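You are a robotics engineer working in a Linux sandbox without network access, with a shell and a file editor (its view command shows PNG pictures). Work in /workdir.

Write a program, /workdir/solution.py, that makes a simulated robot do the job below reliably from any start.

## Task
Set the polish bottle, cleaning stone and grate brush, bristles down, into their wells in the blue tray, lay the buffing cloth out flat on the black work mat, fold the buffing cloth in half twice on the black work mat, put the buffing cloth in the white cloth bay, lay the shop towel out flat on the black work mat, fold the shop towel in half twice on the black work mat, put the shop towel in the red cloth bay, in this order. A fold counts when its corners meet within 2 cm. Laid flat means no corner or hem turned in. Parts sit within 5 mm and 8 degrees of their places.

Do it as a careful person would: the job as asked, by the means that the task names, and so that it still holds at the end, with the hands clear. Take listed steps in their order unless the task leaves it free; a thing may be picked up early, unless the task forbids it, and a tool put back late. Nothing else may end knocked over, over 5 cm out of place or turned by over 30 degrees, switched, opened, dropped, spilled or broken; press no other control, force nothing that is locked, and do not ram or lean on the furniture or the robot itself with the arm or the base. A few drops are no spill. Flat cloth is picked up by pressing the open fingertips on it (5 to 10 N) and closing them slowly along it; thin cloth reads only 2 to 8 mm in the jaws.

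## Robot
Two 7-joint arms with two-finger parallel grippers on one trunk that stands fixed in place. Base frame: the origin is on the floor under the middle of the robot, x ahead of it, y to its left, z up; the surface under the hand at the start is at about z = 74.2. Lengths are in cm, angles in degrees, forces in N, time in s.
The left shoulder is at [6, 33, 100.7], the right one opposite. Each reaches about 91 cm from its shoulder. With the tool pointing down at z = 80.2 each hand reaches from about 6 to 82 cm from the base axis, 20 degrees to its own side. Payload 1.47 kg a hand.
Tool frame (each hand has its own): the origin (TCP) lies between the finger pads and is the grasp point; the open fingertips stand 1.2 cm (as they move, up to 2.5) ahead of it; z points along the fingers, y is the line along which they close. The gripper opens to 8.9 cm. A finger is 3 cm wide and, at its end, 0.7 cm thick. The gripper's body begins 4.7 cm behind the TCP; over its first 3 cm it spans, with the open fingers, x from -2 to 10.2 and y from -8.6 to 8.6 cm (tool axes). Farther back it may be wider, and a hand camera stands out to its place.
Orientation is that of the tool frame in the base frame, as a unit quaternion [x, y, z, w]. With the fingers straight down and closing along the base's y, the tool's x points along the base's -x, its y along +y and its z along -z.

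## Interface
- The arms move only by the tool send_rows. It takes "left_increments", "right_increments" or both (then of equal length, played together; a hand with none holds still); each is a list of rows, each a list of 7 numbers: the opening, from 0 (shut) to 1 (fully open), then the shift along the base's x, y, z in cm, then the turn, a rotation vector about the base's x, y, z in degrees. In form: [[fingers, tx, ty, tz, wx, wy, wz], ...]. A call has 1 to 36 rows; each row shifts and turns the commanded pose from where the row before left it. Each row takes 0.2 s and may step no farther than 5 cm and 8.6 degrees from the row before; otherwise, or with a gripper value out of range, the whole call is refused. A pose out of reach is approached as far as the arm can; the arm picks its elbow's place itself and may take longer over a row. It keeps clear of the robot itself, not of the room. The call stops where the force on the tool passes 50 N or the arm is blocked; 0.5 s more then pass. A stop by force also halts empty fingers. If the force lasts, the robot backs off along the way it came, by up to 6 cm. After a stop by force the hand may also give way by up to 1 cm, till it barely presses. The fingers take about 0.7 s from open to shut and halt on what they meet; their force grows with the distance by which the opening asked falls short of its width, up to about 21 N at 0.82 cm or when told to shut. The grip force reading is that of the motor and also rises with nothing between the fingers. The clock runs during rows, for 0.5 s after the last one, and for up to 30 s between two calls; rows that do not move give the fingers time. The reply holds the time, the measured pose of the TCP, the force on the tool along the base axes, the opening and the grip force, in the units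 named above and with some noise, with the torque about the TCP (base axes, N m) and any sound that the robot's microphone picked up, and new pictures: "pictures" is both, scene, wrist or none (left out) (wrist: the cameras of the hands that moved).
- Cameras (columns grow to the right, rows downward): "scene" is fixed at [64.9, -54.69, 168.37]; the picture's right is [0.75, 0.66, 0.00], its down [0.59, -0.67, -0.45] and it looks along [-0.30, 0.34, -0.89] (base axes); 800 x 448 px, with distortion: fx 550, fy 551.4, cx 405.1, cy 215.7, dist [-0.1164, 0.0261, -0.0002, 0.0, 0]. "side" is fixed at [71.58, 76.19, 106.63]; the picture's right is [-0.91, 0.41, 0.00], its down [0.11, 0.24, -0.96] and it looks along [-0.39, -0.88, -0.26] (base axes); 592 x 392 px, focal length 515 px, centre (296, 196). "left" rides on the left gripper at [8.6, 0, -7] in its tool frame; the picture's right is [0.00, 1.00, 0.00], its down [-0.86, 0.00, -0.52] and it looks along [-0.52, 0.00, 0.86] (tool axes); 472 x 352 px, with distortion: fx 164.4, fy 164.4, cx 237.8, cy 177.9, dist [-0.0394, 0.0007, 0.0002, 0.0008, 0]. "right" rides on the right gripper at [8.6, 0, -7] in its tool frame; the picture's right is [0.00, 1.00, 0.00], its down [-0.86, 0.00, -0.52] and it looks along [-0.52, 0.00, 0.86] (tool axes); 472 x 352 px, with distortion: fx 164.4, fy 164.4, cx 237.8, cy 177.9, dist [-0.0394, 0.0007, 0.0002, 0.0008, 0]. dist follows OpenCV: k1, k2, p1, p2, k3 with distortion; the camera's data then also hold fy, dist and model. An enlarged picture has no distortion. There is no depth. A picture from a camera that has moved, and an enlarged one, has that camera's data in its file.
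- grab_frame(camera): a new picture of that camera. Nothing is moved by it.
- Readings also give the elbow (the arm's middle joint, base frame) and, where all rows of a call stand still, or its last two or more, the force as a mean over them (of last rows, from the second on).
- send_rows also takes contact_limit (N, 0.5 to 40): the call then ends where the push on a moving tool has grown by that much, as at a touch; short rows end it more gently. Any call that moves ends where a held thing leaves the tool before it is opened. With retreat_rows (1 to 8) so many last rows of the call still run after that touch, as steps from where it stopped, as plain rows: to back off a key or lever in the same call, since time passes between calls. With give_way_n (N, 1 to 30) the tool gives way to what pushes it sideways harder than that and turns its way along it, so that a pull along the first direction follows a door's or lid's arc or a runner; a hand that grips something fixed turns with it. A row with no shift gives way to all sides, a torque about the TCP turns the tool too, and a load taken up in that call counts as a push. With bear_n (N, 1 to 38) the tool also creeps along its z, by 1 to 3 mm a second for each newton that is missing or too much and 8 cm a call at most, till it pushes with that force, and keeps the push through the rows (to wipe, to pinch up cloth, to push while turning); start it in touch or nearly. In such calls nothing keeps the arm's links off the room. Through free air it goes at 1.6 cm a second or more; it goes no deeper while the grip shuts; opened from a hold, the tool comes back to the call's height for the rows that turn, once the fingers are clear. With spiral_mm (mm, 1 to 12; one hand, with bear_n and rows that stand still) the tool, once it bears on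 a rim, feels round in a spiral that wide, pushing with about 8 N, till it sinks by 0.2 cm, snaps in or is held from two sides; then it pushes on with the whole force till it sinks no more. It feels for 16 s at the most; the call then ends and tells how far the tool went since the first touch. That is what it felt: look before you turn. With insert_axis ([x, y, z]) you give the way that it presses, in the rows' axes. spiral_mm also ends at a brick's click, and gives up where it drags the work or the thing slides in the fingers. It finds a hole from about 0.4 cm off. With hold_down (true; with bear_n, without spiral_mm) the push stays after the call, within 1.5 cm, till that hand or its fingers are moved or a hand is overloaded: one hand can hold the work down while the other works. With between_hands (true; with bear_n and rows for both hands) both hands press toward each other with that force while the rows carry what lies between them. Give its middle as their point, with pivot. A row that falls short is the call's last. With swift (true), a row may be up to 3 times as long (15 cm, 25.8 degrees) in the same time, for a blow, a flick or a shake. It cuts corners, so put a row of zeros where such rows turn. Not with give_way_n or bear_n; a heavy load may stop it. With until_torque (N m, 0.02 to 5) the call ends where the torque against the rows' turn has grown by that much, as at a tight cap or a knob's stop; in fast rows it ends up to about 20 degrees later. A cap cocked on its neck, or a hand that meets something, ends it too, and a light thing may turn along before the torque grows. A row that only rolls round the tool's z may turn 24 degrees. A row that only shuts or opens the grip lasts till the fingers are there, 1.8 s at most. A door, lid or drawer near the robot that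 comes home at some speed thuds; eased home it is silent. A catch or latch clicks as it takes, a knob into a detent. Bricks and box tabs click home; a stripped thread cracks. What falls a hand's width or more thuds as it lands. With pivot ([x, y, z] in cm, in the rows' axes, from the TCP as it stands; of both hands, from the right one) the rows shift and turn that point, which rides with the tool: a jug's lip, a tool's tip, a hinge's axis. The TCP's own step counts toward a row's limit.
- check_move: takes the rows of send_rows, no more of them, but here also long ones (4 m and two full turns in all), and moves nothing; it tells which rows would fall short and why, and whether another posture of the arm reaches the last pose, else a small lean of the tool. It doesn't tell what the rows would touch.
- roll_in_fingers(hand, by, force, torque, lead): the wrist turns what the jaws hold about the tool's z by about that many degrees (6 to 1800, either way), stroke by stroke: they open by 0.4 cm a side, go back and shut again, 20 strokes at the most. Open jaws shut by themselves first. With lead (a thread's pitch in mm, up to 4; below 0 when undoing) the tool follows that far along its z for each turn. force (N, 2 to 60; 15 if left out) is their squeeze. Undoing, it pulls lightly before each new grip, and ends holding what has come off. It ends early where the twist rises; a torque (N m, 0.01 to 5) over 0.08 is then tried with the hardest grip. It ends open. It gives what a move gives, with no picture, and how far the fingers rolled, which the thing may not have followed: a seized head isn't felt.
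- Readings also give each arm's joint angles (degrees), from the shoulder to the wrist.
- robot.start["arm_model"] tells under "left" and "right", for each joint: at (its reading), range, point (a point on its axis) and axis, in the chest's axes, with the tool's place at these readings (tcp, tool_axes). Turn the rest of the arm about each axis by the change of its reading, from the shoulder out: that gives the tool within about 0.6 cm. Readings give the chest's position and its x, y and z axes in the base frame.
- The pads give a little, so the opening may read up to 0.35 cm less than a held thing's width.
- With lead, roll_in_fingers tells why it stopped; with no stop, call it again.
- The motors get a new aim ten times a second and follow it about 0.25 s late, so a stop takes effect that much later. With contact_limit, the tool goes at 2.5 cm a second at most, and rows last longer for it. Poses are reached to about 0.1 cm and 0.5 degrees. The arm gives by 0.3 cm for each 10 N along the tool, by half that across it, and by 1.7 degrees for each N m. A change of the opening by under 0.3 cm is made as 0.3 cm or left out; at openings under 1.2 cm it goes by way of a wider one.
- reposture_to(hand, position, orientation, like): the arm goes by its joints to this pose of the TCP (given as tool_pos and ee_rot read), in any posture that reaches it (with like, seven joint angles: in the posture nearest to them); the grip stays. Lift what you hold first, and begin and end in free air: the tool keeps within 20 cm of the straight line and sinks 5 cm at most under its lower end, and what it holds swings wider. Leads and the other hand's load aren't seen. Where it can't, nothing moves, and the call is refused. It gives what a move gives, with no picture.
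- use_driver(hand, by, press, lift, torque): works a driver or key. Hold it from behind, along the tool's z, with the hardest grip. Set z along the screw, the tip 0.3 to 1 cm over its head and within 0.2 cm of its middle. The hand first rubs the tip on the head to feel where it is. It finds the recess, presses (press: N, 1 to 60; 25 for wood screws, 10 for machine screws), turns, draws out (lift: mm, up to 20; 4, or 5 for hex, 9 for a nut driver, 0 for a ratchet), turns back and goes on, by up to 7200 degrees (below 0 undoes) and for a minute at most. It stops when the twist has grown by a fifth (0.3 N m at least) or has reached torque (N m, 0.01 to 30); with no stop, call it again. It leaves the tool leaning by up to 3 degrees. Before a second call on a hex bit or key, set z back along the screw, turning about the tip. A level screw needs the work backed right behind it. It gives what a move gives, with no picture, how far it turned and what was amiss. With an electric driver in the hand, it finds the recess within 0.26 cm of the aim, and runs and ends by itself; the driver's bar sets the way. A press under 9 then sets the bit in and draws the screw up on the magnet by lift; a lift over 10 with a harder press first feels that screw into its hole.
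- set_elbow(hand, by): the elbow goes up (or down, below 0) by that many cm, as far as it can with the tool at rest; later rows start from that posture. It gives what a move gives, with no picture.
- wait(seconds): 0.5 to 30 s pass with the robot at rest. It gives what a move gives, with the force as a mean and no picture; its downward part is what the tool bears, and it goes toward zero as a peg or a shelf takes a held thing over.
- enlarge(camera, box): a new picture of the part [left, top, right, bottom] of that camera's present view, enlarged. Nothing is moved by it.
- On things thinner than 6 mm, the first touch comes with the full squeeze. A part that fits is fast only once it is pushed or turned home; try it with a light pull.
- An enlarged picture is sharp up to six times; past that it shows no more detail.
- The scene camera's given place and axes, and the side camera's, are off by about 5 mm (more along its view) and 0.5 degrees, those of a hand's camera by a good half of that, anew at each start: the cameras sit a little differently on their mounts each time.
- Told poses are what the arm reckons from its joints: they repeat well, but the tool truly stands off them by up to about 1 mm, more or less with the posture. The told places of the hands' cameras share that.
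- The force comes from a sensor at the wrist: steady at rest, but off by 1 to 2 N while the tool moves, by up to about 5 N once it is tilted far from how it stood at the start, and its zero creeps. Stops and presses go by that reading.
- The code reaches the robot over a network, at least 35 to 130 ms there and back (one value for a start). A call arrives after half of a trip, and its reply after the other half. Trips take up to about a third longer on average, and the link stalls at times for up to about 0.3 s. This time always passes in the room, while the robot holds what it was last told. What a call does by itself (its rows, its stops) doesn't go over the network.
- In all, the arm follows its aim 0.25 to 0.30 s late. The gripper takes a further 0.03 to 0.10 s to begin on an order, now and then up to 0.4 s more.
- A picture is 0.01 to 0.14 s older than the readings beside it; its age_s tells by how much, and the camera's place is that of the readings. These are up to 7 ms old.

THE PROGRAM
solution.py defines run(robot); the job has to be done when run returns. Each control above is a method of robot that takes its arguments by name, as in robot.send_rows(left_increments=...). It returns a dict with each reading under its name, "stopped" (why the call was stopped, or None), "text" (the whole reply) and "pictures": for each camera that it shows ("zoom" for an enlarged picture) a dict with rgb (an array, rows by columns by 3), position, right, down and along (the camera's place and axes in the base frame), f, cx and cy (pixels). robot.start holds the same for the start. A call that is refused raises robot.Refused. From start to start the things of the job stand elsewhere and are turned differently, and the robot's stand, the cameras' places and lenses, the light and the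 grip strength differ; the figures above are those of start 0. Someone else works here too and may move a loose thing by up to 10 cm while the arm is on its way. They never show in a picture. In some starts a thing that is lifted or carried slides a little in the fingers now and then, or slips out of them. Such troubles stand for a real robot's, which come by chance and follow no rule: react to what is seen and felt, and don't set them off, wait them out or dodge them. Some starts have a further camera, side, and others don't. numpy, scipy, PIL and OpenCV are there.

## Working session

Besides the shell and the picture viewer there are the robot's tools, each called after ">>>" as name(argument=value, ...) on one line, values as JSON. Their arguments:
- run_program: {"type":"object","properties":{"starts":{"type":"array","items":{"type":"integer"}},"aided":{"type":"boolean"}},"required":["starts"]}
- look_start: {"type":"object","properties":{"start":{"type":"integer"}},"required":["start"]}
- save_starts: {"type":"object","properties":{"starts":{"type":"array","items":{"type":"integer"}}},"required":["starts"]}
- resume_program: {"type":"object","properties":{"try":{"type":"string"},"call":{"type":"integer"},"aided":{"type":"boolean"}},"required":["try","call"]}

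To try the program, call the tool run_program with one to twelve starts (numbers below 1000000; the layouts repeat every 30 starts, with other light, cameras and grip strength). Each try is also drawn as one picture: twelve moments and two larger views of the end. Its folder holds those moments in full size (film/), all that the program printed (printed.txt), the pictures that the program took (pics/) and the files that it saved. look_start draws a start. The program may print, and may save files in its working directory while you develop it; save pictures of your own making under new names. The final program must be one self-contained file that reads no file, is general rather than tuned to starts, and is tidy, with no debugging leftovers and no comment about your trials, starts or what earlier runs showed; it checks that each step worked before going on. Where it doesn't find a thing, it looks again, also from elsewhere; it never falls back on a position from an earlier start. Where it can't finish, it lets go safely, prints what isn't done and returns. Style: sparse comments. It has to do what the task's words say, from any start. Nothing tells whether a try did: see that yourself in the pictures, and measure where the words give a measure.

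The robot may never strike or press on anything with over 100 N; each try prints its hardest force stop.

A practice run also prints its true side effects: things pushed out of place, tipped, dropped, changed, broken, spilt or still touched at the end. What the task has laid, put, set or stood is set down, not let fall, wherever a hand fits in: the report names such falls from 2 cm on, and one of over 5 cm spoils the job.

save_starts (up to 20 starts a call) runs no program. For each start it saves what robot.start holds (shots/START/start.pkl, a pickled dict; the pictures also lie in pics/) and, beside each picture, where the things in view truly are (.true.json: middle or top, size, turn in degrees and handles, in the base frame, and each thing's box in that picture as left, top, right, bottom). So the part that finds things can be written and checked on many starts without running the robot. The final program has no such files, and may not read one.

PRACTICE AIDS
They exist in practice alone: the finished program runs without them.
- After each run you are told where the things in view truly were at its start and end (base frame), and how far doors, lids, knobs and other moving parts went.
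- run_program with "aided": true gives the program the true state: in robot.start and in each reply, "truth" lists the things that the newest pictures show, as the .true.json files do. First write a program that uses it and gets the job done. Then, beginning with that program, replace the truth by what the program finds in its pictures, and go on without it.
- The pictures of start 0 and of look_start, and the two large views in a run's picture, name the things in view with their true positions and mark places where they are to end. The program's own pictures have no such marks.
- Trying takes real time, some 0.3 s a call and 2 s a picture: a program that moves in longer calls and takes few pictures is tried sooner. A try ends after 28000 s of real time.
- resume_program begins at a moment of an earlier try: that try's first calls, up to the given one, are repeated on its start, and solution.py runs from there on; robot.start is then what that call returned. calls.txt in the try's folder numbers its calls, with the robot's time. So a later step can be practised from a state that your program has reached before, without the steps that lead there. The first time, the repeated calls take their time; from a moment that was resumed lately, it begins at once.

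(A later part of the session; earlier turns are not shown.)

View /workdir/view/m.png

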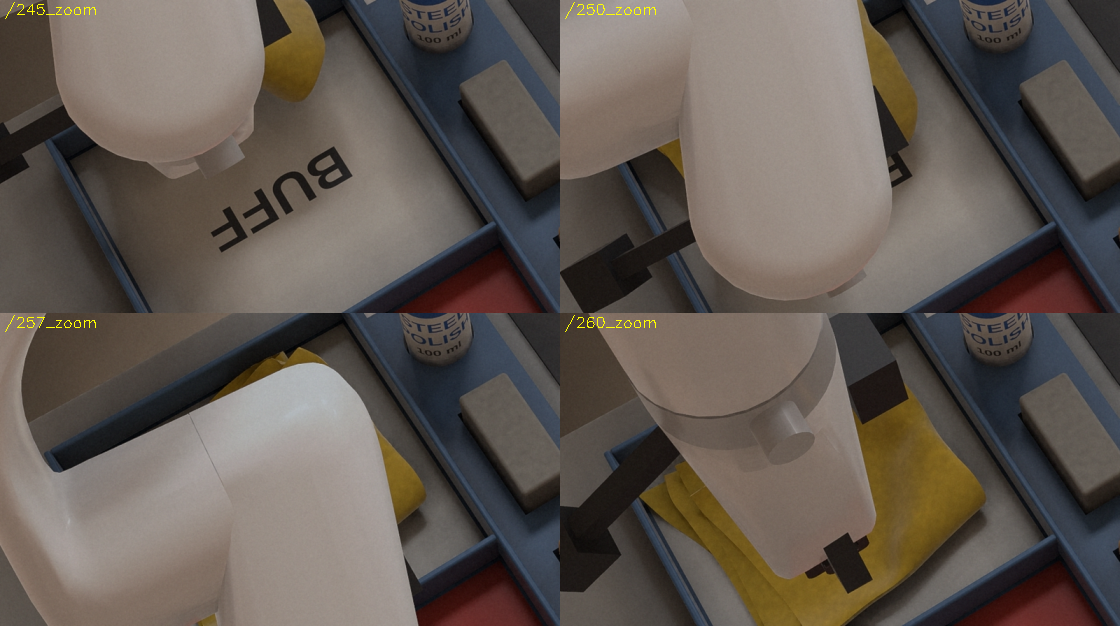

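```bash
cd /workdir; wc -l src/*.py; cat src/p0_head.py src/p6_cloth.py src/p9_run.py
```

```text
   44 src/p0_head.py
  270 src/p1_vision.py
   46 src/p2_things.py
  151 src/p3_body.py
  335 src/p4_parts.py
  105 src/p5_sheets.py
  478 src/p6_cloth.py
   21 src/p9_run.py
 1450 total
"""Packs the grill care kit: three parts into their wells, two cloths folded twice into their bays."""
from collections import Counter

import cv2
import numpy as np
from scipy.spatial.transform import Rotation

HANDS = ('left', 'right')
TABLE, MAT, STRIP, WELL_FLOOR, TRAY_TOP = 74.0, 74.2, 76.35, 74.4, 77.0
UP = np.array([0., 0., 1.])


class Trouble(Exception):
    """A step could not be done."""


def vec(*v):
    return np.hstack(v).astype(float)


def norm(v):
    return float(np.linalg.norm(v))


def unit(v):
    return np.asarray(v, float) / max(norm(v), 1e-9)


def bearing(v):
    return float(np.degrees(np.arctan2(v[1], v[0])))


def toward(angle):
    return vec(np.cos(np.radians(angle)), np.sin(np.radians(angle)))


def turn(*rotvec):
    return Rotation.from_rotvec(vec(*rotvec), degrees=True).as_matrix()


def wrap(angle, period=360):
    return (angle + period / 2) % period - period / 2




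# ---------------------------------------------------------------- handling cloth

INSET = 1.7
# Paths of the hands: distance along the way, height, lean.
TRAIL = ((-12, 101.5, 0), (5.6, 84, 10), (9.6, 79.3, 28), (10.2, 77.1, 35))
FLIP = ((20.8, 83.5, 0), (15.9, 86.5, 0), (9.9, 85, 5), (6, 80.5, 12), (2.3, 78.3, 12))
LIFT_OFF = ((1.5, 81.4, 20), (5, 85.9, 5), (9, 88.9, 0), (10, 93.4, 0), (10, 104, 0))
SLIDE_IN = ((4, 99, 30), (11.5, 95, 30), (10.5, 91, 30), (4, 86.5, 30), (-.5, 82.5, 30), (-6.2, 77.8, 30))
SCOOP_FROM_HEM = 4.6
# A packet's layers, from the top: how far their corners follow a stroke, and how high they stand.
FOLLOW, RISE = np.array([[.75], [.5], [.25], [0]]), vec(1.4, 1.1, .3, 0)
TUNE = dict(delta=0, under=0, twist=0, left=3.4, flip=1)


class Grip:
    """A pinch at a cloth's edge: the inner finger rests on the cloth, the outer one sweeps the edge toward it."""

    def __init__(self, edge, out, yaw, layers=1, bite=BITE - .1):
        self.edge, self.out, self.yaw, self.layers, self.bite = edge, out, yaw, layers, bite
        self.widths = np.linspace(bite + 1.3, .7, 10)

    def pose(self, width, lean, inward, height, finger):
        """The station that has the tip of the inner (1) or outer (-1) finger so far inward of the edge, and so high."""
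        _, across, along = tool_axes(self.yaw, -self.out * lean).T
        tip = vec(self.edge - self.out * inward, MAT + height)
        place = tip - along * finger_reach(width) + finger * across * np.sign(across[:2] @ self.out) * width / 2
        return dict(to=place, yaw=self.yaw, lean=-self.out * lean, width=width)

    def station(self, width, above=0):
        """The hand leans just enough for the outer finger to reach the mat beside the cloth."""
        drop, steepest = (.11, 2.5) if self.layers == 1 else (.19, 6)
        return self.pose(width, min(np.degrees(drop / (width + .7)), steepest), self.bite, drop - .1 + above, 1)

    def under(self, inward, width, above=0):
        return self.pose(width, 35, inward, .45 + above, -1)

    def sweep(self):
        stations = [self.station(width) for width in self.widths]
        return [dict(rows=3)] + [dict(by=(b['to'] - a['to']) * (1, 1, 0), lean=b['lean'], width=b['width']) for a, b in zip(stations, stations[1:])]


class Folder(Bench):
    def __init__(self, robot):
        super().__init__(robot)
        self.cloth = self.last_seen = self.flat = None

    def work_spot(self):
        """Where the middle of a spread cloth is best: on the mat, in easy reach, and away from the bottle."""
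        x, y = self.mat.place[:2]
        spot = vec(np.clip(47, x - 1, x + 1.6), y + 1)
        return spot + (-.6, .8) if spare_reach('left', vec(spot - (0, CLOTH / 2), MAT)) < 3 else spot

    def see(self, views, around):
        low = np.maximum(around - 26, self.mat.place[:2] - (23, 50))
        high = np.minimum(around + 26, self.mat.place[:2] + (40, 59))
        return find_sheet(self.cloth, views, Grid(low, high, .15), MAT + .1)

    def look_over(self, around, height):
        x, y = np.clip(around[0], 40, 56), around[1]
        if y > self.mat.place[1] + 12:
            self.make_way('left')
            goals = {'left': (vec(x, y, height + 8), 270)}
        elif y < self.mat.place[1] - 20:
            goals = {'right': (vec(max(around[0], 34), y + 6, height), -270)}
        else:
            y = max(y, self.mat.place[1] - 8)
            goals = {'left': (vec(x, y + 12, height), 270), 'right': (vec(x, y - 12, height), -90)}
        self.fly(goals, 92 if len(goals) == 1 else 90)
        return [self.look(hand) for hand in goals]

    def inspect(self):
        """The cloth's whole outline, sought first where it was last known to be."""
        mat = self.mat.place[:2]
        for around in (self.last_seen, mat + (0, 34), mat, mat + (14, 36), mat + (0, 18), mat - (0, 15)):
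            views = []
            for height in (94, 97, 100):
                views = views + self.look_over(around, height)
                sheet = self.see(views, around)
                if not sheet:
                    break
                around = self.last_seen = sheet.centre
                if sheet.is_whole:
                    return sheet
        raise Trouble(f'the {self.cloth.name} is not to be found')

    def close_ups(self, corners):
        """For each hand, an enlarged picture from straight above of a corner, given with its ways out."""
        spots, goals = {h: corner - 2 * ways.sum(0) for h, (corner, ways) in corners.items()}, {}
        for h, spot in spots.items():
            yaw = 270 if h == 'left' else -90 if spot[1] > self.tray.place[1] + 9 else -270
            goals[h] = vec(np.clip(spot[0], 32, 62), spot[1] + 8.6 * toward(yaw)[1], 92), yaw
        self.fly(goals, 90)
        views = {}
        for h, spot in spots.items():
            pixel = np.clip(self.look(h).project(vec(spot, MAT + 1))[0], (62, 46), (410, 306))
            box = [int(v) for v in vec(pixel - (62, 46), pixel + (62, 46))]
            views[h] = View(self.call_camera('enlarge', h, box=box), self.mounts[h])
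            HOOK(self, 'close', h, *corners[h])
        return views

    def lower_corner(self, sheet, k):
        """Where a near corner of the bottom layer is: as on the flat cloth, unless that has been moved."""
        return self.flat.corners[k] if norm(self.flat.corners[k] - sheet.corners[k]) < 3 else sheet.corners[k]

    def aim(self, sheet, grips_on, play=1.5):
        """Hovers over the grips that grips_on names for an outline, and returns them as seen from there."""
        grips = grips_on(sheet)
        if len(grips) > 1 and norm(grips['left'].edge - grips['right'].edge) < 18:
            raise Trouble('there is no room for both hands on the cloth')
        self.fly({h: (vec(g.station(4)['to'][:2], 86), g.yaw) for h, g in grips.items()}, 86)
        closer = self.see(sheet.views + [self.look(h) for h in grips], sheet.centre)
        if not closer or max(norm(grips[h].edge - g.edge) for h, g in grips_on(closer).items()) > play:
            raise Trouble('the cloth is not where it was')
        return grips_on(closer)

    def pinch(self, grips):
        self.move({h: [g.station(g.widths[0], above) for above in (4, .8)] for h, g in grips.items()})
        self.move({h: [dict(g.station(g.widths[0], .25), rows=2), dict(rows=1)] for h, g in grips.items()})
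        self.move({h: g.sweep() for h, g in grips.items()}, bear_n=6, may_empty=True)
        self.move({h: [dict(by=-.22 * self.axes(h)[:, 2], rows=2)] for h in grips}, may_empty=True)
        self.shut(list(grips))

    def shut(self, hands):
        """Shuts the jaws hard: on soft cloth they may halt early, and then need a new run at it."""
        loose = hands
        for again in range(4):
            if again:
                self.move({h: [dict(width=self.opening(h) + .4)] for h in loose}, may_empty=True)
            self.move({h: [dict(width=0)] for h in loose}, may_empty=True)
            loose = [h for h in loose if self.now[h + '_gripper_force'] < 11]
            if not loose:
                break

    def check_pinch(self, hands):
        if any(self.opening(h) < .08 or self.width[h] > 0 for h in hands):
            raise Trouble('the cloth is not in the fingers')

    def corner_grip(self, sheet, side, end, yaw):
        """The grip on that side of the outline, at its first (0) or second (1) corner."""
        out = sheet.outs[side]
        place = sheet.corners[(side + end) % 4] + leftward(out) * INSET * (1 - 2 * end)
        return Grip(sheet.edge(place, out), out, yaw + wrap(bearing(out) + 90 - yaw, 180))

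    def far_grips(self, sheet):
        return {'right': self.corner_grip(sheet, 1, 0, -90), 'left': self.corner_grip(sheet, 1, 1, 270)}

    def tighten(self, most):
        """Draws the hem between the hands straight, and returns half their distance."""
        along = unit(self.place('left') - self.place('right'))
        self.move({h: [dict(by=SIDE[h] * along * most / 2, rows=int(most / .25))] for h in HANDS}, contact_limit=2)
        pull = (self.force('right') - self.force('left')) @ along / 2
        self.move({h: [dict(by=-SIDE[h] * along * np.clip((pull - .5) * .04, 0, .3), rows=2)] for h in HANDS})
        self.check_pinch(HANDS)
        return norm(self.place('left') - self.place('right')) / 2

    def carry_hem(self, half, stations, **options):
        """Moves the hem between the hands through stations of its middle, its outward bearing, and a lean along that."""
        paths = {h: [] for h in HANDS}
        for middle, angle, lean in stations:
            for h, yaw in zip(HANDS, (270, -90)):
                place = middle + vec(leftward(toward(angle)), 0) * SIDE[h] * half
                paths[h].append(dict(to=place, yaw=yaw + angle, lean=toward(angle) * lean + reaching_lean(h, place) * (place[2] > 85)))
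        self.move(paths, **options)
        self.check_pinch(HANDS)

    def press(self, strokes, shift=None, layers=1, lean=(0, 0), **options):
        """Shut fingers come down on the cloth along their stations, press on it, and draw it along."""
        paths = {}
        for h, (way, yaw) in strokes.items():
            axes = tool_axes(yaw, lean)
            tip = axes[:, 2] * finger_reach(0) - UP * (np.abs(axes[2, :2]) @ (1.5, .7))
            paths[h] = [dict(to=vec(xy, MAT - .1 + .1 * layers + up) - tip, yaw=yaw, lean=lean, width=0, rows=2) for xy, up in way]
        self.move({h: [dict(path[0], z=80)] + path for h, path in paths.items()}, may_empty=True)
        self.move({h: [dict(rows=2)] + ([dict(by=vec(shift[h], 0), rows=int(2 * norm(shift[h])) + 1)] if shift else []) for h in strokes},
                  bear_n=3, may_empty=True, **options)

    def press_drag(self, strokes, *how):
        self.press(strokes, *how)
        self.move({h: [dict(by=.6 * UP, rows=2), dict(z=80)] for h in strokes}, may_empty=True)

    def slip_off(self, hands):
        self.move({h: [dict(width=1.8, rows=2), dict(by=-3 * self.axes(h)[:, 2], rows=2), dict(z=82, lean=(0, 0))] for h in hands}, may_empty=True)

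    def shortfall(self, sheet):
        return -spare_reach('right', self.far_grips(sheet)['right'].station(4)['to'])

    def fetch(self, sheet):
        """Draws the far hem toward the right hand's reach with a left fingertip on a corner; it must not cross the mat's edge."""
        self.make_way('left')
        need, (x, y) = self.shortfall(sheet) + 1.5, self.mat.place[:2]
        left_lags = bearing(sheet.outs[1]) < -12 and sheet.tips[NEAR_LEFT][0] > max(34, x - 15)
        k, side = (NEAR_LEFT, 2) if left_lags else (NEAR_RIGHT, 0)
        spot = sheet.tips[k] - vec(1.1, 1.7) @ sheet.ways_out(k)
        nearest = max(29, x - (20 if spot[1] > y + 18.3 else 16))
        shift = vec(max(nearest - spot[0], sheet.sides[side] - CLOTH - min(need / .6, 10)), min(y + 19 - sheet.rim[:, 1].min(), 0))
        if shift[0] > -3:
            spot = sheet.corners[FAR_RIGHT] - 2.2 * (sheet.outs[0] + sheet.outs[1])
            aside = np.clip(sheet.corners[FAR_RIGHT][1] - y - 17.5, 0, need / .75)
            shift = -vec(np.clip((need - aside * .75) / .6, 0, max(sheet.sides[0] - 21, 1)), aside)
        self.fly({'left': (vec(spot, 86), 270)}, 86)
        self.press_drag({'left': ([(spot, 0)], 270)}, {'left': shift})
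        self.last_seen = sheet.centre + shift / 2

    def spread(self, sheet):
        """Lifts the cloth by its far corners till it hangs free, and lays it out trailing."""
        self.pinch(self.aim(sheet, self.far_grips))
        self.check_pinch(HANDS)
        self.move({h: [dict(by=vec(-sheet.outs[1], 3))] for h in HANDS}, step=2)
        half = self.tighten(3)
        spot = self.last_seen = self.work_spot()
        middle, angle = (self.place('left') + self.place('right')) / 2, bearing(self.place('left') - self.place('right')) - 90
        self.carry_hem(half, [(vec(max(middle[0] - 10, 36), middle[1] - 2, 104), angle, 0), (vec(max(spot[0] - 17, 27.5), spot[1], 104), 0, 0)], step=3)
        self.carry_hem(half, [(vec(spot + (x, 0), z), 0, lean) for x, z, lean in TRAIL], step=2)
        self.slip_off(HANDS)

    def iron(self, sheet):
        """Presses out the arch that the pinch leaves along the far hem, and takes up the slack at the near corners."""
        out = sheet.outs[1]
        for marks in ((.065, .66), (.34, .935)):
            edges = [sheet.edge(sheet.corners[FAR_RIGHT] + leftward(out) * mark * sheet.sides[1], out) for mark in marks]
            self.press_drag({h: ([(edge - out * inward, up) for inward, up in ((.7, 1.6), (1.2, .7), (1.5, .15))], yaw + bearing(out))
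                             for h, yaw, edge in zip(('right', 'left'), (-90, 270), edges)})
        spots = {h: sheet.corners[k] - 2 * (sheet.outs[k] + sheet.outs[k - 1]) for h, k in (('right', NEAR_RIGHT), ('left', NEAR_LEFT))}
        self.press_drag({h: ([(spots[h], .15)], self.yaw(h)) for h in HANDS}, {h: -1.6 * out + .4 * SIDE[h] * leftward(out) for h in HANDS})

    def crimp(self, sheet):
        """Leaves a slight ridge by the near right corner, so that this layer will later rise in the pinch with the one above."""
        grip, bite = self.corner_grip(sheet, 0, 0, 0), self.cloth.bite
        over, wide, narrow = (grip.pose(width, 0, bite, height, 1) for width, height in ((bite - .6, .8), (bite - .6, .1), (bite * .35, .1)))
        self.fly({'right': (wide['to'] + 5 * UP, grip.yaw)}, 86)
        self.go('right', over, dict(wide, rows=3))
        self.go('right', dict(rows=3), dict(by=(narrow['to'] - wide['to']) * (1, 1, 0), width=narrow['width'], rows=5), bear_n=6, may_empty=True)
        self.go('right', dict(by=vec(grip.out * .4, 1.5), width=1.8, rows=2), dict(z=84), may_empty=True)

    def smooth_off(self, ahead, strokes):
        """Lets a turned-over edge go, strokes it open with the trailing fingers by these lengths, and presses it down to these heights."""
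< truncated lines 293-298 >
...s=3), dict(rows=2),
                        dict(by=vec(ahead * .3, 1), rows=2), dict(z=82)]
        self.move(paths, may_empty=True)

    def first_fold(self, sheet):
        """Far corners onto near corners."""
        self.flat = sheet
        self.crimp(sheet)
        self.pinch(self.aim(sheet, self.far_grips))
        self.check_pinch(HANDS)
        self.move({h: [dict(by=vec(-sheet.outs[1] * 1.5, 3))] for h in HANDS}, step=2)
        half = self.tighten(1.5)
        out = sheet.outs[3]
        goal = sheet.corners[[NEAR_LEFT, NEAR_RIGHT]].mean(0) - out * .3 - leftward(out) * TUNE['delta']
        self.last_seen = goal - out * CLOTH / 4
        self.carry_hem(half, [(vec(goal - out * s, z), bearing(-out) + 1.4, lean) for s, z, lean in FLIP], step=2)
        self.smooth_off(out, {h: (3.5, .15) for h in HANDS})

    def true_up(self, sheet):
        """Draws the upper layer onto the lower corners if it misses them: by its hem where it falls short, else near the crease."""
        corners = {h: (self.lower_corner(sheet, k), sheet.ways_out(k)) for h, k in (('right', NEAR_RIGHT), ('left', NEAR_LEFT))}
        views, strokes, shifts, worst = self.close_ups(corners), {}, {}, 0
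        for h, (corner, ways) in corners.items():
            top = (raised_corners(self.cloth, views[h], corner, ways[::-1]) + [corner])[0]
            miss = top - corner
            SEEN(self, 'hem', h, ways @ miss)
            spot = top - vec(9.5 if miss @ ways[0] > 0 else 3.5, 3.5) @ ways
            strokes[h], shifts[h] = ([(spot, 1), (spot, .3)], 90 + 180 * SIDE[h]), -.8 * miss + (0, .2)
            worst = max(worst, norm(miss))
        if not 1.5 < worst < 6:
            return False
        self.fly({h: (vec(way[0][0], 84), yaw) for h, (way, yaw) in strokes.items()}, 86)
        self.press_drag(strokes, shifts, 2)
        return True

    def second_fold(self, sheet):
        """Right end onto left end. The hands lean apart, to have room so close together."""
        start, goal = (self.lower_corner(sheet, k) for k in (NEAR_RIGHT, NEAR_LEFT))
        out, far = sheet.outs[0], leftward(sheet.outs[0])
        bites, leans = {'left': max(TUNE['left'], self.cloth.bite), 'right': self.cloth.bite}, {'left': -14, 'right': 12}
        self.pinch(self.aim(sheet, lambda s: {'right': Grip(s.edge(start + far * INSET, out), out, bearing(far), 2, bites['right'])}))
        HOOK(self, 'right')
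        inset = (self.place('right')[:2] - start) @ far
        if not .25 < self.opening('right') < .8:
            raise Trouble('the two layers are not both in the fingers')
        self.go('right', dict(by=vec(-far * .65, 0), z=77.3, lean=far * 15, rows=3))
        place = sheet.corners[FAR_RIGHT] - far * 1.8
        self.pinch(self.aim(sheet, lambda s: {'left': Grip(s.edge(place, out), out, bearing(far) + 180, 2, bites['left'])}, 4))
        HOOK(self, 'left')
        self.check_pinch(HANDS)
        apart = (self.place('left') - self.place('right'))[:2] @ far + .5
        share = np.clip((spare_reach('left', self.place('left')) - 2) / 5, 0, 1)
        self.move({'left': [dict(by=vec(-out + far * .6 * share, 3), lean=far * leans['left'] * share)],
                   'right': [dict(by=vec(-out + far * .1 * share, 3), lean=far * (15 - 3 * share))]}, step=2)
        if self.shows([start + far * a - out * b for a in (.8, 1.4, 2, 2.6) for b in (.3, .7, 1.1, 1.5)]):
            raise Trouble('a layer has stayed on the mat')
        paths, ahead = {}, sheet.outs[2]
        across = -leftward(ahead)
        for h in HANDS:
            line, short = goal + across * (inset + .4 + apart * (h == 'left')), BITE - bites[h]
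            paths[h] = [dict(to=vec(line - ahead * (s + short * (s - CLOTH / 2) / 12), z), yaw=bearing(across) + 180 * (h == 'left'),
                             lean=across * leans[h] - ahead * lean) for s, z, lean in FLIP]
        self.last_seen = sheet.centre + ahead * CLOTH / 4
        self.move(paths, step=2)
        self.check_pinch(HANDS)
        self.smooth_off(ahead, {'left': (bites['left'] + .5, 1.2), 'right': (bites['right'] + .5, .45)})
        self.move({h: [dict(by=vec(-far * leans[h] / 3, 4), lean=(0, 0))] for h in HANDS})
        self.park('left')
        low = MAT + finger_reach(0) + .8
        self.go('right', *[dict(to=vec(goal + across * INSET - ahead * s, low + up), width=0, rows=rows)
                           for s, up, rows in ((6, 4, 1), (6, .2, 3), (5, 0, 2), (1.5, 0, 6), (.8, .8, 2), (.8, 4, 1))], may_empty=True)

    def shows(self, spots):
        """Whether the right hand's camera sees the cloth on some of these spots of the mat."""
        view = View(self.call_camera('grab_frame', 'right'), self.mounts['right'])
        uv, seen = view.project(layers((spots, MAT + .1)))
        share = colour(self.cloth.tint, view.sample(uv[None]))[0] * seen
        SEEN(self, 'behind', share.sum(), seen.sum())
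        return share.sum() > 3

    def scoop(self, grip):
        """One finger slides under the edge, the other closes on it from above."""
        for depth, width in ((1.5, 4.5), (2.1, 3.5), (1, 4)):
            stages = [*np.linspace((depth - TUNE['under'] / 3, width), (depth + .2 - TUNE['under'] / 3, 2.6), 5), *np.linspace((depth + .2 - TUNE['under'] / 3, 2.6), (depth + .3 + TUNE['under'] / 3, 1.3), 5)]
            self.go('right', dict(grip.under(*stages[0]), rows=6), dict(rows=1), *[grip.under(*stage) for stage in stages], dict(rows=1), may_empty=True)
            self.go('right', dict(grip.under(depth + .3 + TUNE['under'] * 2 / 3, .4), width=0), may_empty=True)
            if self.now['right_gripper_force'] < 11:
                self.shut(['right'])
            HOOK(self, 'closed')
            if self.opening('right') < .7:
                break
        self.check_pinch(['right'])

    def lift_packet(self, sheet):
        """Takes the packet by its last crease while the left hand holds it still, and lifts it till it hangs free."""
        out = sheet.outs[0]
        place = sheet.corners[NEAR_LEFT] + leftward(out) * SCOOP_FROM_HEM + out * 13
        grip = self.aim(sheet, lambda s: {'right': Grip(s.edge(place, out), out, bearing(out) - 90 * TUNE['flip'] * np.sign(self.cloth.bay[0]))})['right']
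        self.go('right', grip.under(-1, 4.5, 5), grip.under(-.8, 4.5, .6), dict(grip.under(-.6, 4.5), rows=3))
        pin, yaw = sheet.edge(place, -out) + out * 3.9, bearing(out) + 360
        self.fly({'left': (vec(pin - out * 5, 86), yaw)}, 88)
        self.press({'left': ([(pin, 1.2), (pin, .3)], yaw)}, None, 4, out * 12, hold_down=True)
        self.scoop(grip)
        self.go('left', dict(by=.6 * UP, rows=2), dict(by=vec(-out, 3)), dict(by=vec(-out * 14, 12), lean=(0, 0)), may_empty=True)
        HOOK(self, 'scooped')
        self.park('left')
        here = self.place('right')[:2]
        self.go('right', *[dict(to=vec(here - out * back, z), lean=-out * lean) for back, z, lean in LIFT_OFF], step=2)
        self.go('right', dict(yaw=min(self.yaw('right'), -130)))
        self.raise_elbow('right')

    def put_away(self, sheet):
        """Draws the packet in over the bay's outer wall, so that it lies down in one piece."""
        self.refit_tray()
        self.lift_packet(sheet)
        side, yaw = np.sign(self.cloth.bay[0]), bearing(self.tray.axes[:, 0]) - 270
        outward, hem = self.tray.axes[:2, :2].T * side
        bay = self.in_tray(self.cloth.bay)[:2] + TUNE['flip'] * hem * (6.5 - SCOOP_FROM_HEM)
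        self.go('right', dict(to=vec(max(bay[0], 40), bay[1], 104), yaw=yaw), step=3)
        self.raise_elbow('right', 8)
        HOOK(self, 'over')
        self.last_seen = bay
        tilt = side * toward(np.clip(bearing(bay - SHOULDER['right']), -4, 4))
        self.go('right', *[dict(to=vec(bay + outward * s, z), yaw=yaw + TUNE['twist'] * ramp(s, -6.2, 2), lean=tilt * lean) for s, z, lean in SLIDE_IN], step=1.5)
        self.check_pinch(['right'])
        self.go('right', dict(by=vec(-outward * .4, .3), width=2.4, rows=2), dict(by=vec(-outward, 2), rows=3), dict(by=3 * UP), dict(z=92, lean=(0, 0)), may_empty=True)

    def square_up(self, bottom, ways, room, enough):
        """Strokes the packet's upper layers onto its bottom corner, and returns how far apart the four corners then lie."""
        strokes, lead = Grid((-3, -3), (5.1, 4.1), .2).xy.reshape(-1, 2), vec(0, 1)
        for attempt in range(4):
            view = self.close_ups({'right': (bottom, ways)})['right']
            ends = sorted((ways @ (end - bottom) for end in raised_corners(self.cloth, view, bottom, ways)), key=lambda end: end[1])
            if not ends:
                return np.inf
            top = ends[0]
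            lead = np.clip(ends[1] - top, (-1, 0), (.7, 3)) if len(ends) > 1 else lead
            corners = np.array([top, top + lead, (top + lead) / 2, (0, 0)])
            shift = min(strokes, key=lambda s: widest_gap(np.c_[corners + FOLLOW * s, RISE]) + .04 * norm(s))
            gap = widest_gap(np.c_[corners, RISE])
            SEEN(self, 'corners', np.array(ends), bottom, ways, gap, shift)
            spot = bottom + (top - np.where(shift < -.4, 5.5, 2.6)) @ ways
            if gap < enough or gap > 5.5 or norm(shift) < .4 or attempt == 3 or min(room(spot), room(spot + shift @ ways)) < 2:
                return widest_gap(corners)
            yaw = wrist_yaw('right', spot, bearing(ways[0]), 180, -270)
            self.fly({'right': (vec(max(spot[0], 30), spot[1], 90), yaw)}, 90)
            self.press_drag({'right': ([(spot, 1.2), (spot, .3)], yaw)}, {'right': (shift + .15 * unit(shift)) @ ways}, 4, (-15 * (spot[0] < 32), 0))
            self.go('right', dict(to=vec(max(spot[0], 32), spot[1], 90), lean=(0, 0)))
            STEP(self, 'square', None)

    def room_on_mat(self, points):
        return room_within(points, self.mat, 2 * MAT_RIM[0])

    def room_in_bay(self, points):
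        return room_within(points, Pose(self.in_tray(self.cloth.bay), self.tray.axes), BAY_SIZE)

    def settle(self, sheet):
        """Squares the packet up in its bay, where its bottom layer stands out at the hems."""
        if self.room_in_bay(sheet.rim) < -1.5:
            return np.inf
        ways = self.tray.axes[:2, 1::-1].T * np.sign(self.cloth.bay[0])
        corner = sheet.corners[(sheet.corners @ ways.sum(0)).argmax()]
        close = find_sheet(self.cloth, self.close_ups({'right': (corner, ways)}).values(), Grid(corner - 7, corner + 7, .05), MAT + .2) or sheet
        return self.square_up(close.rim[(close.rim @ (vec(1, .35) @ ways)).argmax()], ways, self.room_in_bay, 1.7)

    def lay_down(self):
        """Lowers whatever cloth the hands hold onto the mat and lets it go."""
        holding = [h for h in HANDS if self.width[h] < .1 and self.opening(h) > .08]
        if holding and min(self.place(h)[2] for h in holding) > 81:
            shift = self.work_spot() - np.mean([self.place(h)[:2] for h in holding], 0)
            if norm(shift) > 20:
                self.move({h: [dict(z=104, lean=(0, 0)), dict(by=vec(shift - (6, 0), 0))] for h in holding}, step=3)
                shift = vec(12, 0)
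            self.move({h: [dict(by=vec(shift * .8, 0), z=78.5)] for h in holding}, step=2)
            self.last_seen = self.work_spot()
        elif holding:
            self.move({h: [dict(z=min(self.place(h)[2], 77.8))] for h in holding}, step=2, may_empty=True)

    def withdraw(self):
        """Opens the hands a little and takes them up and apart, the left one first."""
        def rise(hand):
            here = self.place(hand)
            inward = unit(SHOULDER[hand] - here[:2]) * np.clip(4 - spare_reach(hand, here), 0, 4)
            self.go(hand, dict(width=max(self.width[hand], 1.8), rows=2), dict(by=-2 * self.axes(hand)[:, 2] + vec(inward, 0), rows=2),
                    dict(z=max(here[2], 84)), may_empty=True)
        for step in (self.lay_down, lambda: rise('left'), lambda: self.park('left'), lambda: rise('right')):
            try:
                step()
            except Trouble as trouble:
                print(f'While letting go: {trouble}')

    def lay_flat_or_fold(self, sheet, tries):
        on_mat = self.room_on_mat(sheet.rim) > -.5 and self.shortfall(sheet) < 0
        if on_mat and sheet.measures(CLOTH, CLOTH, .75) and sheet.area > 712 and tries['iron'] >= tries['spread']:
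            STEP(self, 'flat', sheet)
            self.first_fold(sheet)
        elif on_mat and sheet.measures(CLOTH, CLOTH, 3.2) and tries['iron'] < 2 * tries['spread']:
            tries['iron'] += 1
            self.iron(sheet)
        elif self.shortfall(sheet) > -.7:
            self.fetch(sheet)
        else:
            tries['spread'] += 1
            self.flat = None
            self.spread(sheet)

    def pack(self, cloth):
        """Takes the cloth into its bay, each step chosen by the outline that the last one left; returns the gap of its corners."""
        self.cloth, self.flat, tries = cloth, None, Counter()
        self.last_seen = self.mat.place[:2] + cloth.bay * (1.4, 0) + (3, 36)
        while tries['step'] < 24 and tries['trouble'] < 6:
            tries['step'] += 1
            try:
                sheet = self.inspect()
                if self.room_in_bay(sheet.centre) > 0:
                    STEP(self, 'bay', sheet)
                    tries['trouble'] += 3
                    return self.settle(sheet)
                if self.flat and sheet.area < 300:
                    STEP(self, 'fold2', sheet)
                    self.park('left')
                    self.square_up(self.lower_corner(sheet, NEAR_LEFT), sheet.ways_out(NEAR_LEFT), self.room_on_mat, 1.85)
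                    self.put_away(sheet)
                elif self.flat and sheet.measures(CLOTH / 2 + .3, CLOTH + .2, 3):
                    STEP(self, 'fold1', sheet)
                    tries['true up'] += 1
                    if tries['true up'] > 4 or not self.true_up(sheet):
                        self.second_fold(sheet)
                else:
                    self.lay_flat_or_fold(sheet, tries)
            except Trouble as trouble:
                print(f'{cloth.name}: {trouble}')
                tries['trouble'] += 1
                self.withdraw()
        raise Trouble(f'the {cloth.name} is not folded in its bay')


# ---------------------------------------------------------------- the job

def run(robot):
    folder, to_do = Folder(robot), list(PARTS + CLOTHS)
    try:
        views = folder.survey()
        for part in PARTS:
            folder.stow(part, views)
            to_do.remove(part)
        folder.park('right')
        folder.calibrate_left()
        for cloth in CLOTHS:
            gap = folder.pack(cloth)
            to_do.remove(cloth)
            if gap > 2:
                print(f'Not done: the {cloth.name} is at its bay, but its corners are not seen to meet within 2 cm.')
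    except Trouble as trouble:
        print(f'Stopped: {trouble}. Not done: {", ".join(thing.name for thing in to_do)}.')
    folder.back_off()
```

```bash
cd /workdir; cat src/p3_body.py src/p5_sheets.py
```

```text
# ---------------------------------------------------------------- the arms

SHOULDER = {'left': vec(6, 33), 'right': vec(6, -33)}
SIDE = {'left': 1, 'right': -1}
FULL_WIDTH = 8.9
FINGERS_DOWN = np.diag([-1., 1., -1.])


def tool_axes(yaw, lean=(0, 0)):
    """Yaw 0 has the camera toward the robot; lean is the level vector, in degrees, along which the fingers point."""
    return turn(lean[1], -lean[0], 0) @ turn(0, 0, yaw) @ FINGERS_DOWN


def finger_reach(width):
    """How far the fingertips stand ahead of the TCP."""
    return np.sqrt(5.4 ** 2 - (max(width - 1.9, 0) / 2) ** 2) - 2.88


def spare_reach(hand, place):
    """How much farther the upright tool could go from its shoulder."""
    return np.sqrt(72.3 ** 2 - max(place[2] - 77, 0) ** 2) - norm(place[:2] - SHOULDER[hand])


def reaching_lean(hand, place):
    return unit(place[:2] - SHOULDER[hand]) * np.clip((1 - spare_reach(hand, place)) / .38, 0, 35)


def wrist_yaw(hand, place, yaw, period=360, near=None):
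    """The yaw, among those that differ by the period, that the wrist reaches best."""
    middle = bearing(place[:2] - SHOULDER[hand]) + SIDE[hand] * 172
    options = [yaw + k * period for k in range(-12, 13)]
    allowed = [a for a in options if abs(a - middle) < 168] or [min(options, key=lambda a: abs(a - middle))]
    return min(allowed, key=lambda a: abs(a - (middle if near is None else near)))


class Body:
    def __init__(self, robot):
        self.robot, self.now = robot, robot.start
        self.width = {h: self.opening(h) if self.opening(h) > 5 else 0 for h in HANDS}
        self.mounts = {h: Mount() for h in HANDS}

    def place(self, hand):
        return vec(self.now[hand + '_tool_pos'])

    def axes(self, hand):
        return Rotation.from_quat(self.now[hand + '_ee_rot']).as_matrix()

    def opening(self, hand):
        return self.now[hand + '_opening']

    def force(self, hand):
        return vec(self.now[hand + '_ft_force'])

    def lean(self, hand):
        z = self.axes(hand)[:, 2]
        return unit(z[:2]) * np.degrees(np.arctan2(norm(z[:2]), -z[2]))

    def yaw(self, hand):
        lean = self.lean(hand)
        yaw = bearing(-turn(-lean[1], lean[0], 0) @ self.axes(hand)[:, 0])
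        wound = bearing(self.place(hand)[:2] - SHOULDER[hand]) + SIDE[hand] * (171 + self.now[hand + '_joint angles'][6])
        return wound + wrap(yaw - wound)

    def call(self, control, **arguments):
        try:
            self.now = getattr(self.robot, control)(**arguments)
        except self.robot.Refused as refusal:
            raise Trouble(f'{control} was refused: {refusal}')
        return self.now

    def call_camera(self, control, hand, **arguments):
        return next(iter(getattr(self.robot, control)(camera=hand, **arguments)['pictures'].values()))

    def look(self, hand):
        return View(self.call_camera('grab_frame', hand), self.mounts[hand], self.opening(hand))

    def plan(self, paths, step, spin):
        """Rows for each hand's stations, which may give: to, by, z, yaw, lean, width and the least number of rows."""
        at = {h: dict(to=self.place(h), yaw=self.yaw(h), lean=self.lean(h), width=self.width[h]) for h in paths}
        rows = {h: [] for h in paths}
        for index in range(max(map(len, paths.values()))):
            goal, count = {}, 1
            for h, path in paths.items():
                station = path[index] if index < len(path) else {}
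                g = goal[h] = {key: station.get(key, value) for key, value in at[h].items()}
                g['to'], g['lean'] = vec(g['to']) + station.get('by', 0), vec(g['lean'])
                g['to'][2] = station.get('z', g['to'][2])
                swing = abs(g['yaw'] - at[h]['yaw']) + norm(g['lean'] - at[h]['lean'])
                count = max(count, station.get('rows', 1), int(np.ceil(max(norm(g['to'] - at[h]['to']) / step, swing / spin) - .02)))
            for h, g in goal.items():
                poses = [{key: value + (g[key] - value) * k / count for key, value in at[h].items()} for k in range(count + 1)]
                for a, b in zip(poses, poses[1:]):
                    twist = Rotation.from_matrix(tool_axes(b['yaw'], b['lean']) @ tool_axes(a['yaw'], a['lean']).T)
                    rows[h].append(vec(np.clip(b['width'] / FULL_WIDTH, 0, 1), b['to'] - a['to'], twist.as_rotvec(degrees=True)).tolist())
            at = goal
        return rows, at

    def move(self, paths, step=4.5, spin=8.2, may_empty=False, **options):
        """Moves the hands together; tells whether a touch ended it, and raises Trouble for any other early end."""
        rows, goal = self.plan(paths, step, spin)
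        for first in range(0, max(map(len, rows.values())), 36):
            self.call('send_rows', **{h + '_increments': r[first:first + 36] for h, r in rows.items()}, **options)
            self.width.update({h: r[first:first + 36][-1][0] * FULL_WIDTH for h, r in rows.items()})
            stop = self.now['stopped']
            if stop and 'as much as was asked' in stop:
                return True
            if stop and may_empty and 'left the tool' in stop:
                return False
            if stop:
                raise Trouble(stop)
        free = slice(2) if 'bear_n' in options else slice(3)
        if any(norm((self.place(h) - g['to'])[free]) > 1.2 for h, g in goal.items()):
            raise Trouble('a hand fell short of its place')
        return False

    def go(self, hand, *stations, **options):
        return self.move({hand: stations}, **options)

    def raise_elbow(self, hand, play=35):
        """Brings the arm back into the upright plane through its hand: clear of the walls and of its joints' ends."""
        share = 1
        for _ in range(6):
            joints = vec(self.now[hand + '_joint angles'])
            if abs(joints[2]) < play and abs(joints[4]) < min(play, 15):
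                return
            upright = vec(bearing(self.place(hand)[:2] - SHOULDER[hand]), joints[1] * np.cos(np.radians(joints[2])), 0, joints[3], 0, joints[5:])
            try:
                self.call('reposture_to', hand=hand, position=self.place(hand).tolist(), orientation=self.now[hand + '_ee_rot'],
                          like=(joints + share * (upright - joints)).tolist())
                if share == 1:
                    return
                share = 1
            except Trouble:
                share /= 2

    def fly(self, goals, height=92):
        """Takes empty hands, over everything on the table, to their goals: a place and a yaw each."""
        paths = {}
        for h, (place, yaw) in goals.items():
            here, there = self.place(h), vec(place[:2], max(place[2], height))
            rise = vec(here[:2], max(here[2], height))
            paths[h] = [dict(to=rise, lean=reaching_lean(h, rise)), dict(to=there, yaw=yaw, lean=reaching_lean(h, there))]
            if place[2] < height:
                paths[h].append(dict(to=place, lean=reaching_lean(h, place)))
        if all(self.place(h)[2] > height - .5 for h in goals):
            paths = {h: path[1:] for h, path in paths.items()}
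        self.move(paths)
        for h in goals:
            self.raise_elbow(h)




# ---------------------------------------------------------------- cloths as seen

CLOTH = 27.8
NEAR_RIGHT, FAR_RIGHT, FAR_LEFT, NEAR_LEFT = range(4)
BITE = 3.4


class Cloth:
    """The bite is the breadth of edge that buckles up cleanly when two layers are pinched."""

    def __init__(self, name, tint, bay, bite):
        self.name, self.tint, self.bay, self.bite = name, tint, bay, bite


CLOTHS = (Cloth('buffing cloth', 'yellow', WHITE_BAY, BITE), Cloth('shop towel', 'green', RED_BAY, 2.7))


def leftward(v):
    return vec(-v[1], v[0])


class Sheet:
    """A cloth's outline from above. Side k runs counter-clockwise from corner k to the next."""

    def __init__(self, rim, views, is_whole):
        self.rim, self.views, self.is_whole = rim, views, is_whole
        self.area = cv2.contourArea(np.float32(rim))
        box = cv2.boxPoints(cv2.minAreaRect(np.float32(rim)))
        self.centre = vec(box.mean(0))
        tips = sorted(box, key=lambda p: (bearing(p - self.centre) + 180) % 360)
        for k in list(range(4)) * 3:
            tips[k] = rim[(rim @ leftward(tips[k - 1] - tips[(k + 1) % 4])).argmax()]
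        self.tips = np.roll(tips, -np.argmin(np.sum(tips, 1)), 0)
        self.outs = np.array([-leftward(unit(self.tips[(k + 1) % 4] - self.tips[k])) for k in range(4)])
        self.corners = np.array([self.full_corner(k) for k in range(4)])
        self.sides = np.linalg.norm(np.roll(self.corners, -1, 0) - self.corners, axis=1)
        self.gaps = np.array([np.linalg.norm(rim - corner, axis=1).min() for corner in self.corners])

    def full_corner(self, k):
        """Where the corner would be if none of it were turned in."""
        near, outs = self.rim[np.linalg.norm(self.rim - self.tips[k], axis=1) < 5], self.outs[[k - 1, k]]
        return np.linalg.lstsq(outs, (near @ outs.T).max(0), rcond=.05)[0]

    def edge(self, place, out):
        """The outermost point of the cloth in front of a finger at this place."""
        ahead = self.rim[np.abs((self.rim - place) @ leftward(out)) < 1.2]
        return place + out * ((ahead - place) @ out).max() if len(ahead) else place

    def ways_out(self, k):
        """The outward directions at corner k: across the near or far hem, and across the right or left one."""
        return self.outs[[(3, 0), (1, 0), (1, 2), (3, 2)][k], ]

    def measures(self, depth, width, play):
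        """Whether it is a rectangle so deep, away from the robot, and so wide."""
        return np.abs(self.sides - (depth, width, depth, width)).max() < play and self.gaps.max() < play + .3


def find_sheet(cloth, views, grid, z):
    shown, weights = np.zeros(grid.shape), np.zeros(grid.shape)
    for view in views:
        rgb, seen = view.plan(grid, z)
        weight = seen / (((grid.xy - view.place[:2]) ** 2).sum(-1) + (view.place[2] - z) ** 2) ** 3
        shown, weights = shown + weight * colour(cloth.tint, rgb), weights + weight
    mask = cv2.morphologyEx(np.uint8(shown > .6 * weights), cv2.MORPH_CLOSE, np.ones((5, 5)))
    contours = cv2.findContours(mask, cv2.RETR_EXTERNAL, cv2.CHAIN_APPROX_NONE)[0]
    rim = max(contours, key=cv2.contourArea, default=None)
    if rim is None or cv2.contourArea(rim) * grid.cell ** 2 < 20:
        return None
    columns, rows = rim[:, 0].T
    is_whole = cv2.erode(np.uint8(weights > 0), np.ones((5, 5)))[rows, columns].all()
    return Sheet(grid.xy[rows, columns], views, is_whole)


def raised_corners(cloth, view, corner, ways):
    """Where the bright lines of up to two upturned edges, which run along ways[0], end; the clearer one comes first."""
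    steps = Grid((-7, -6), (3.5, 3.5), .04)
    rgb = view.sample(view.project(np.dstack([corner + steps.xy @ ways, np.full(steps.shape, MAT + 1.3)]))[0])
    glow = cv2.GaussianBlur(np.log(rgb[..., 1]), (0, 0), sigmaX=.7, sigmaY=2)
    ridge = (glow - np.maximum(np.roll(glow, 4, 1), np.roll(glow, -4, 1))) * (np.roll(colour(cloth.tint, rgb), 5, 1) > .2)
    merit = np.clip(ridge, 0, .09) - .027
    ends = []
    for _ in range(2):
        total = merit.copy()
        for row in range(1, len(total)):
            last = total[row - 1]
            total[row] += np.maximum(last, np.maximum(np.roll(last, 1), np.roll(last, -1)) - .012)
        row, column = np.unravel_index(total.argmax(), total.shape)
        if total.max() < 1:
            break
        ends.append(corner + steps.xy[row, column] @ ways)
        for row in range(row, -1, -1):
            column += total[row, max(column - 1, 0):column + 2].argmax() - (column > 0)
            merit[row, max(column - 5, 0):column + 6] = -.027
    return ends


def widest_gap(points):
    return np.linalg.norm(points[:, None] - points, axis=-1).max()


def room_within(points, pose, size):
    """How far these points keep inside a rectangle."""
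    return (size / 2 - np.abs((points - pose.place[:2]) @ pose.axes[:2, :2])).min()
```

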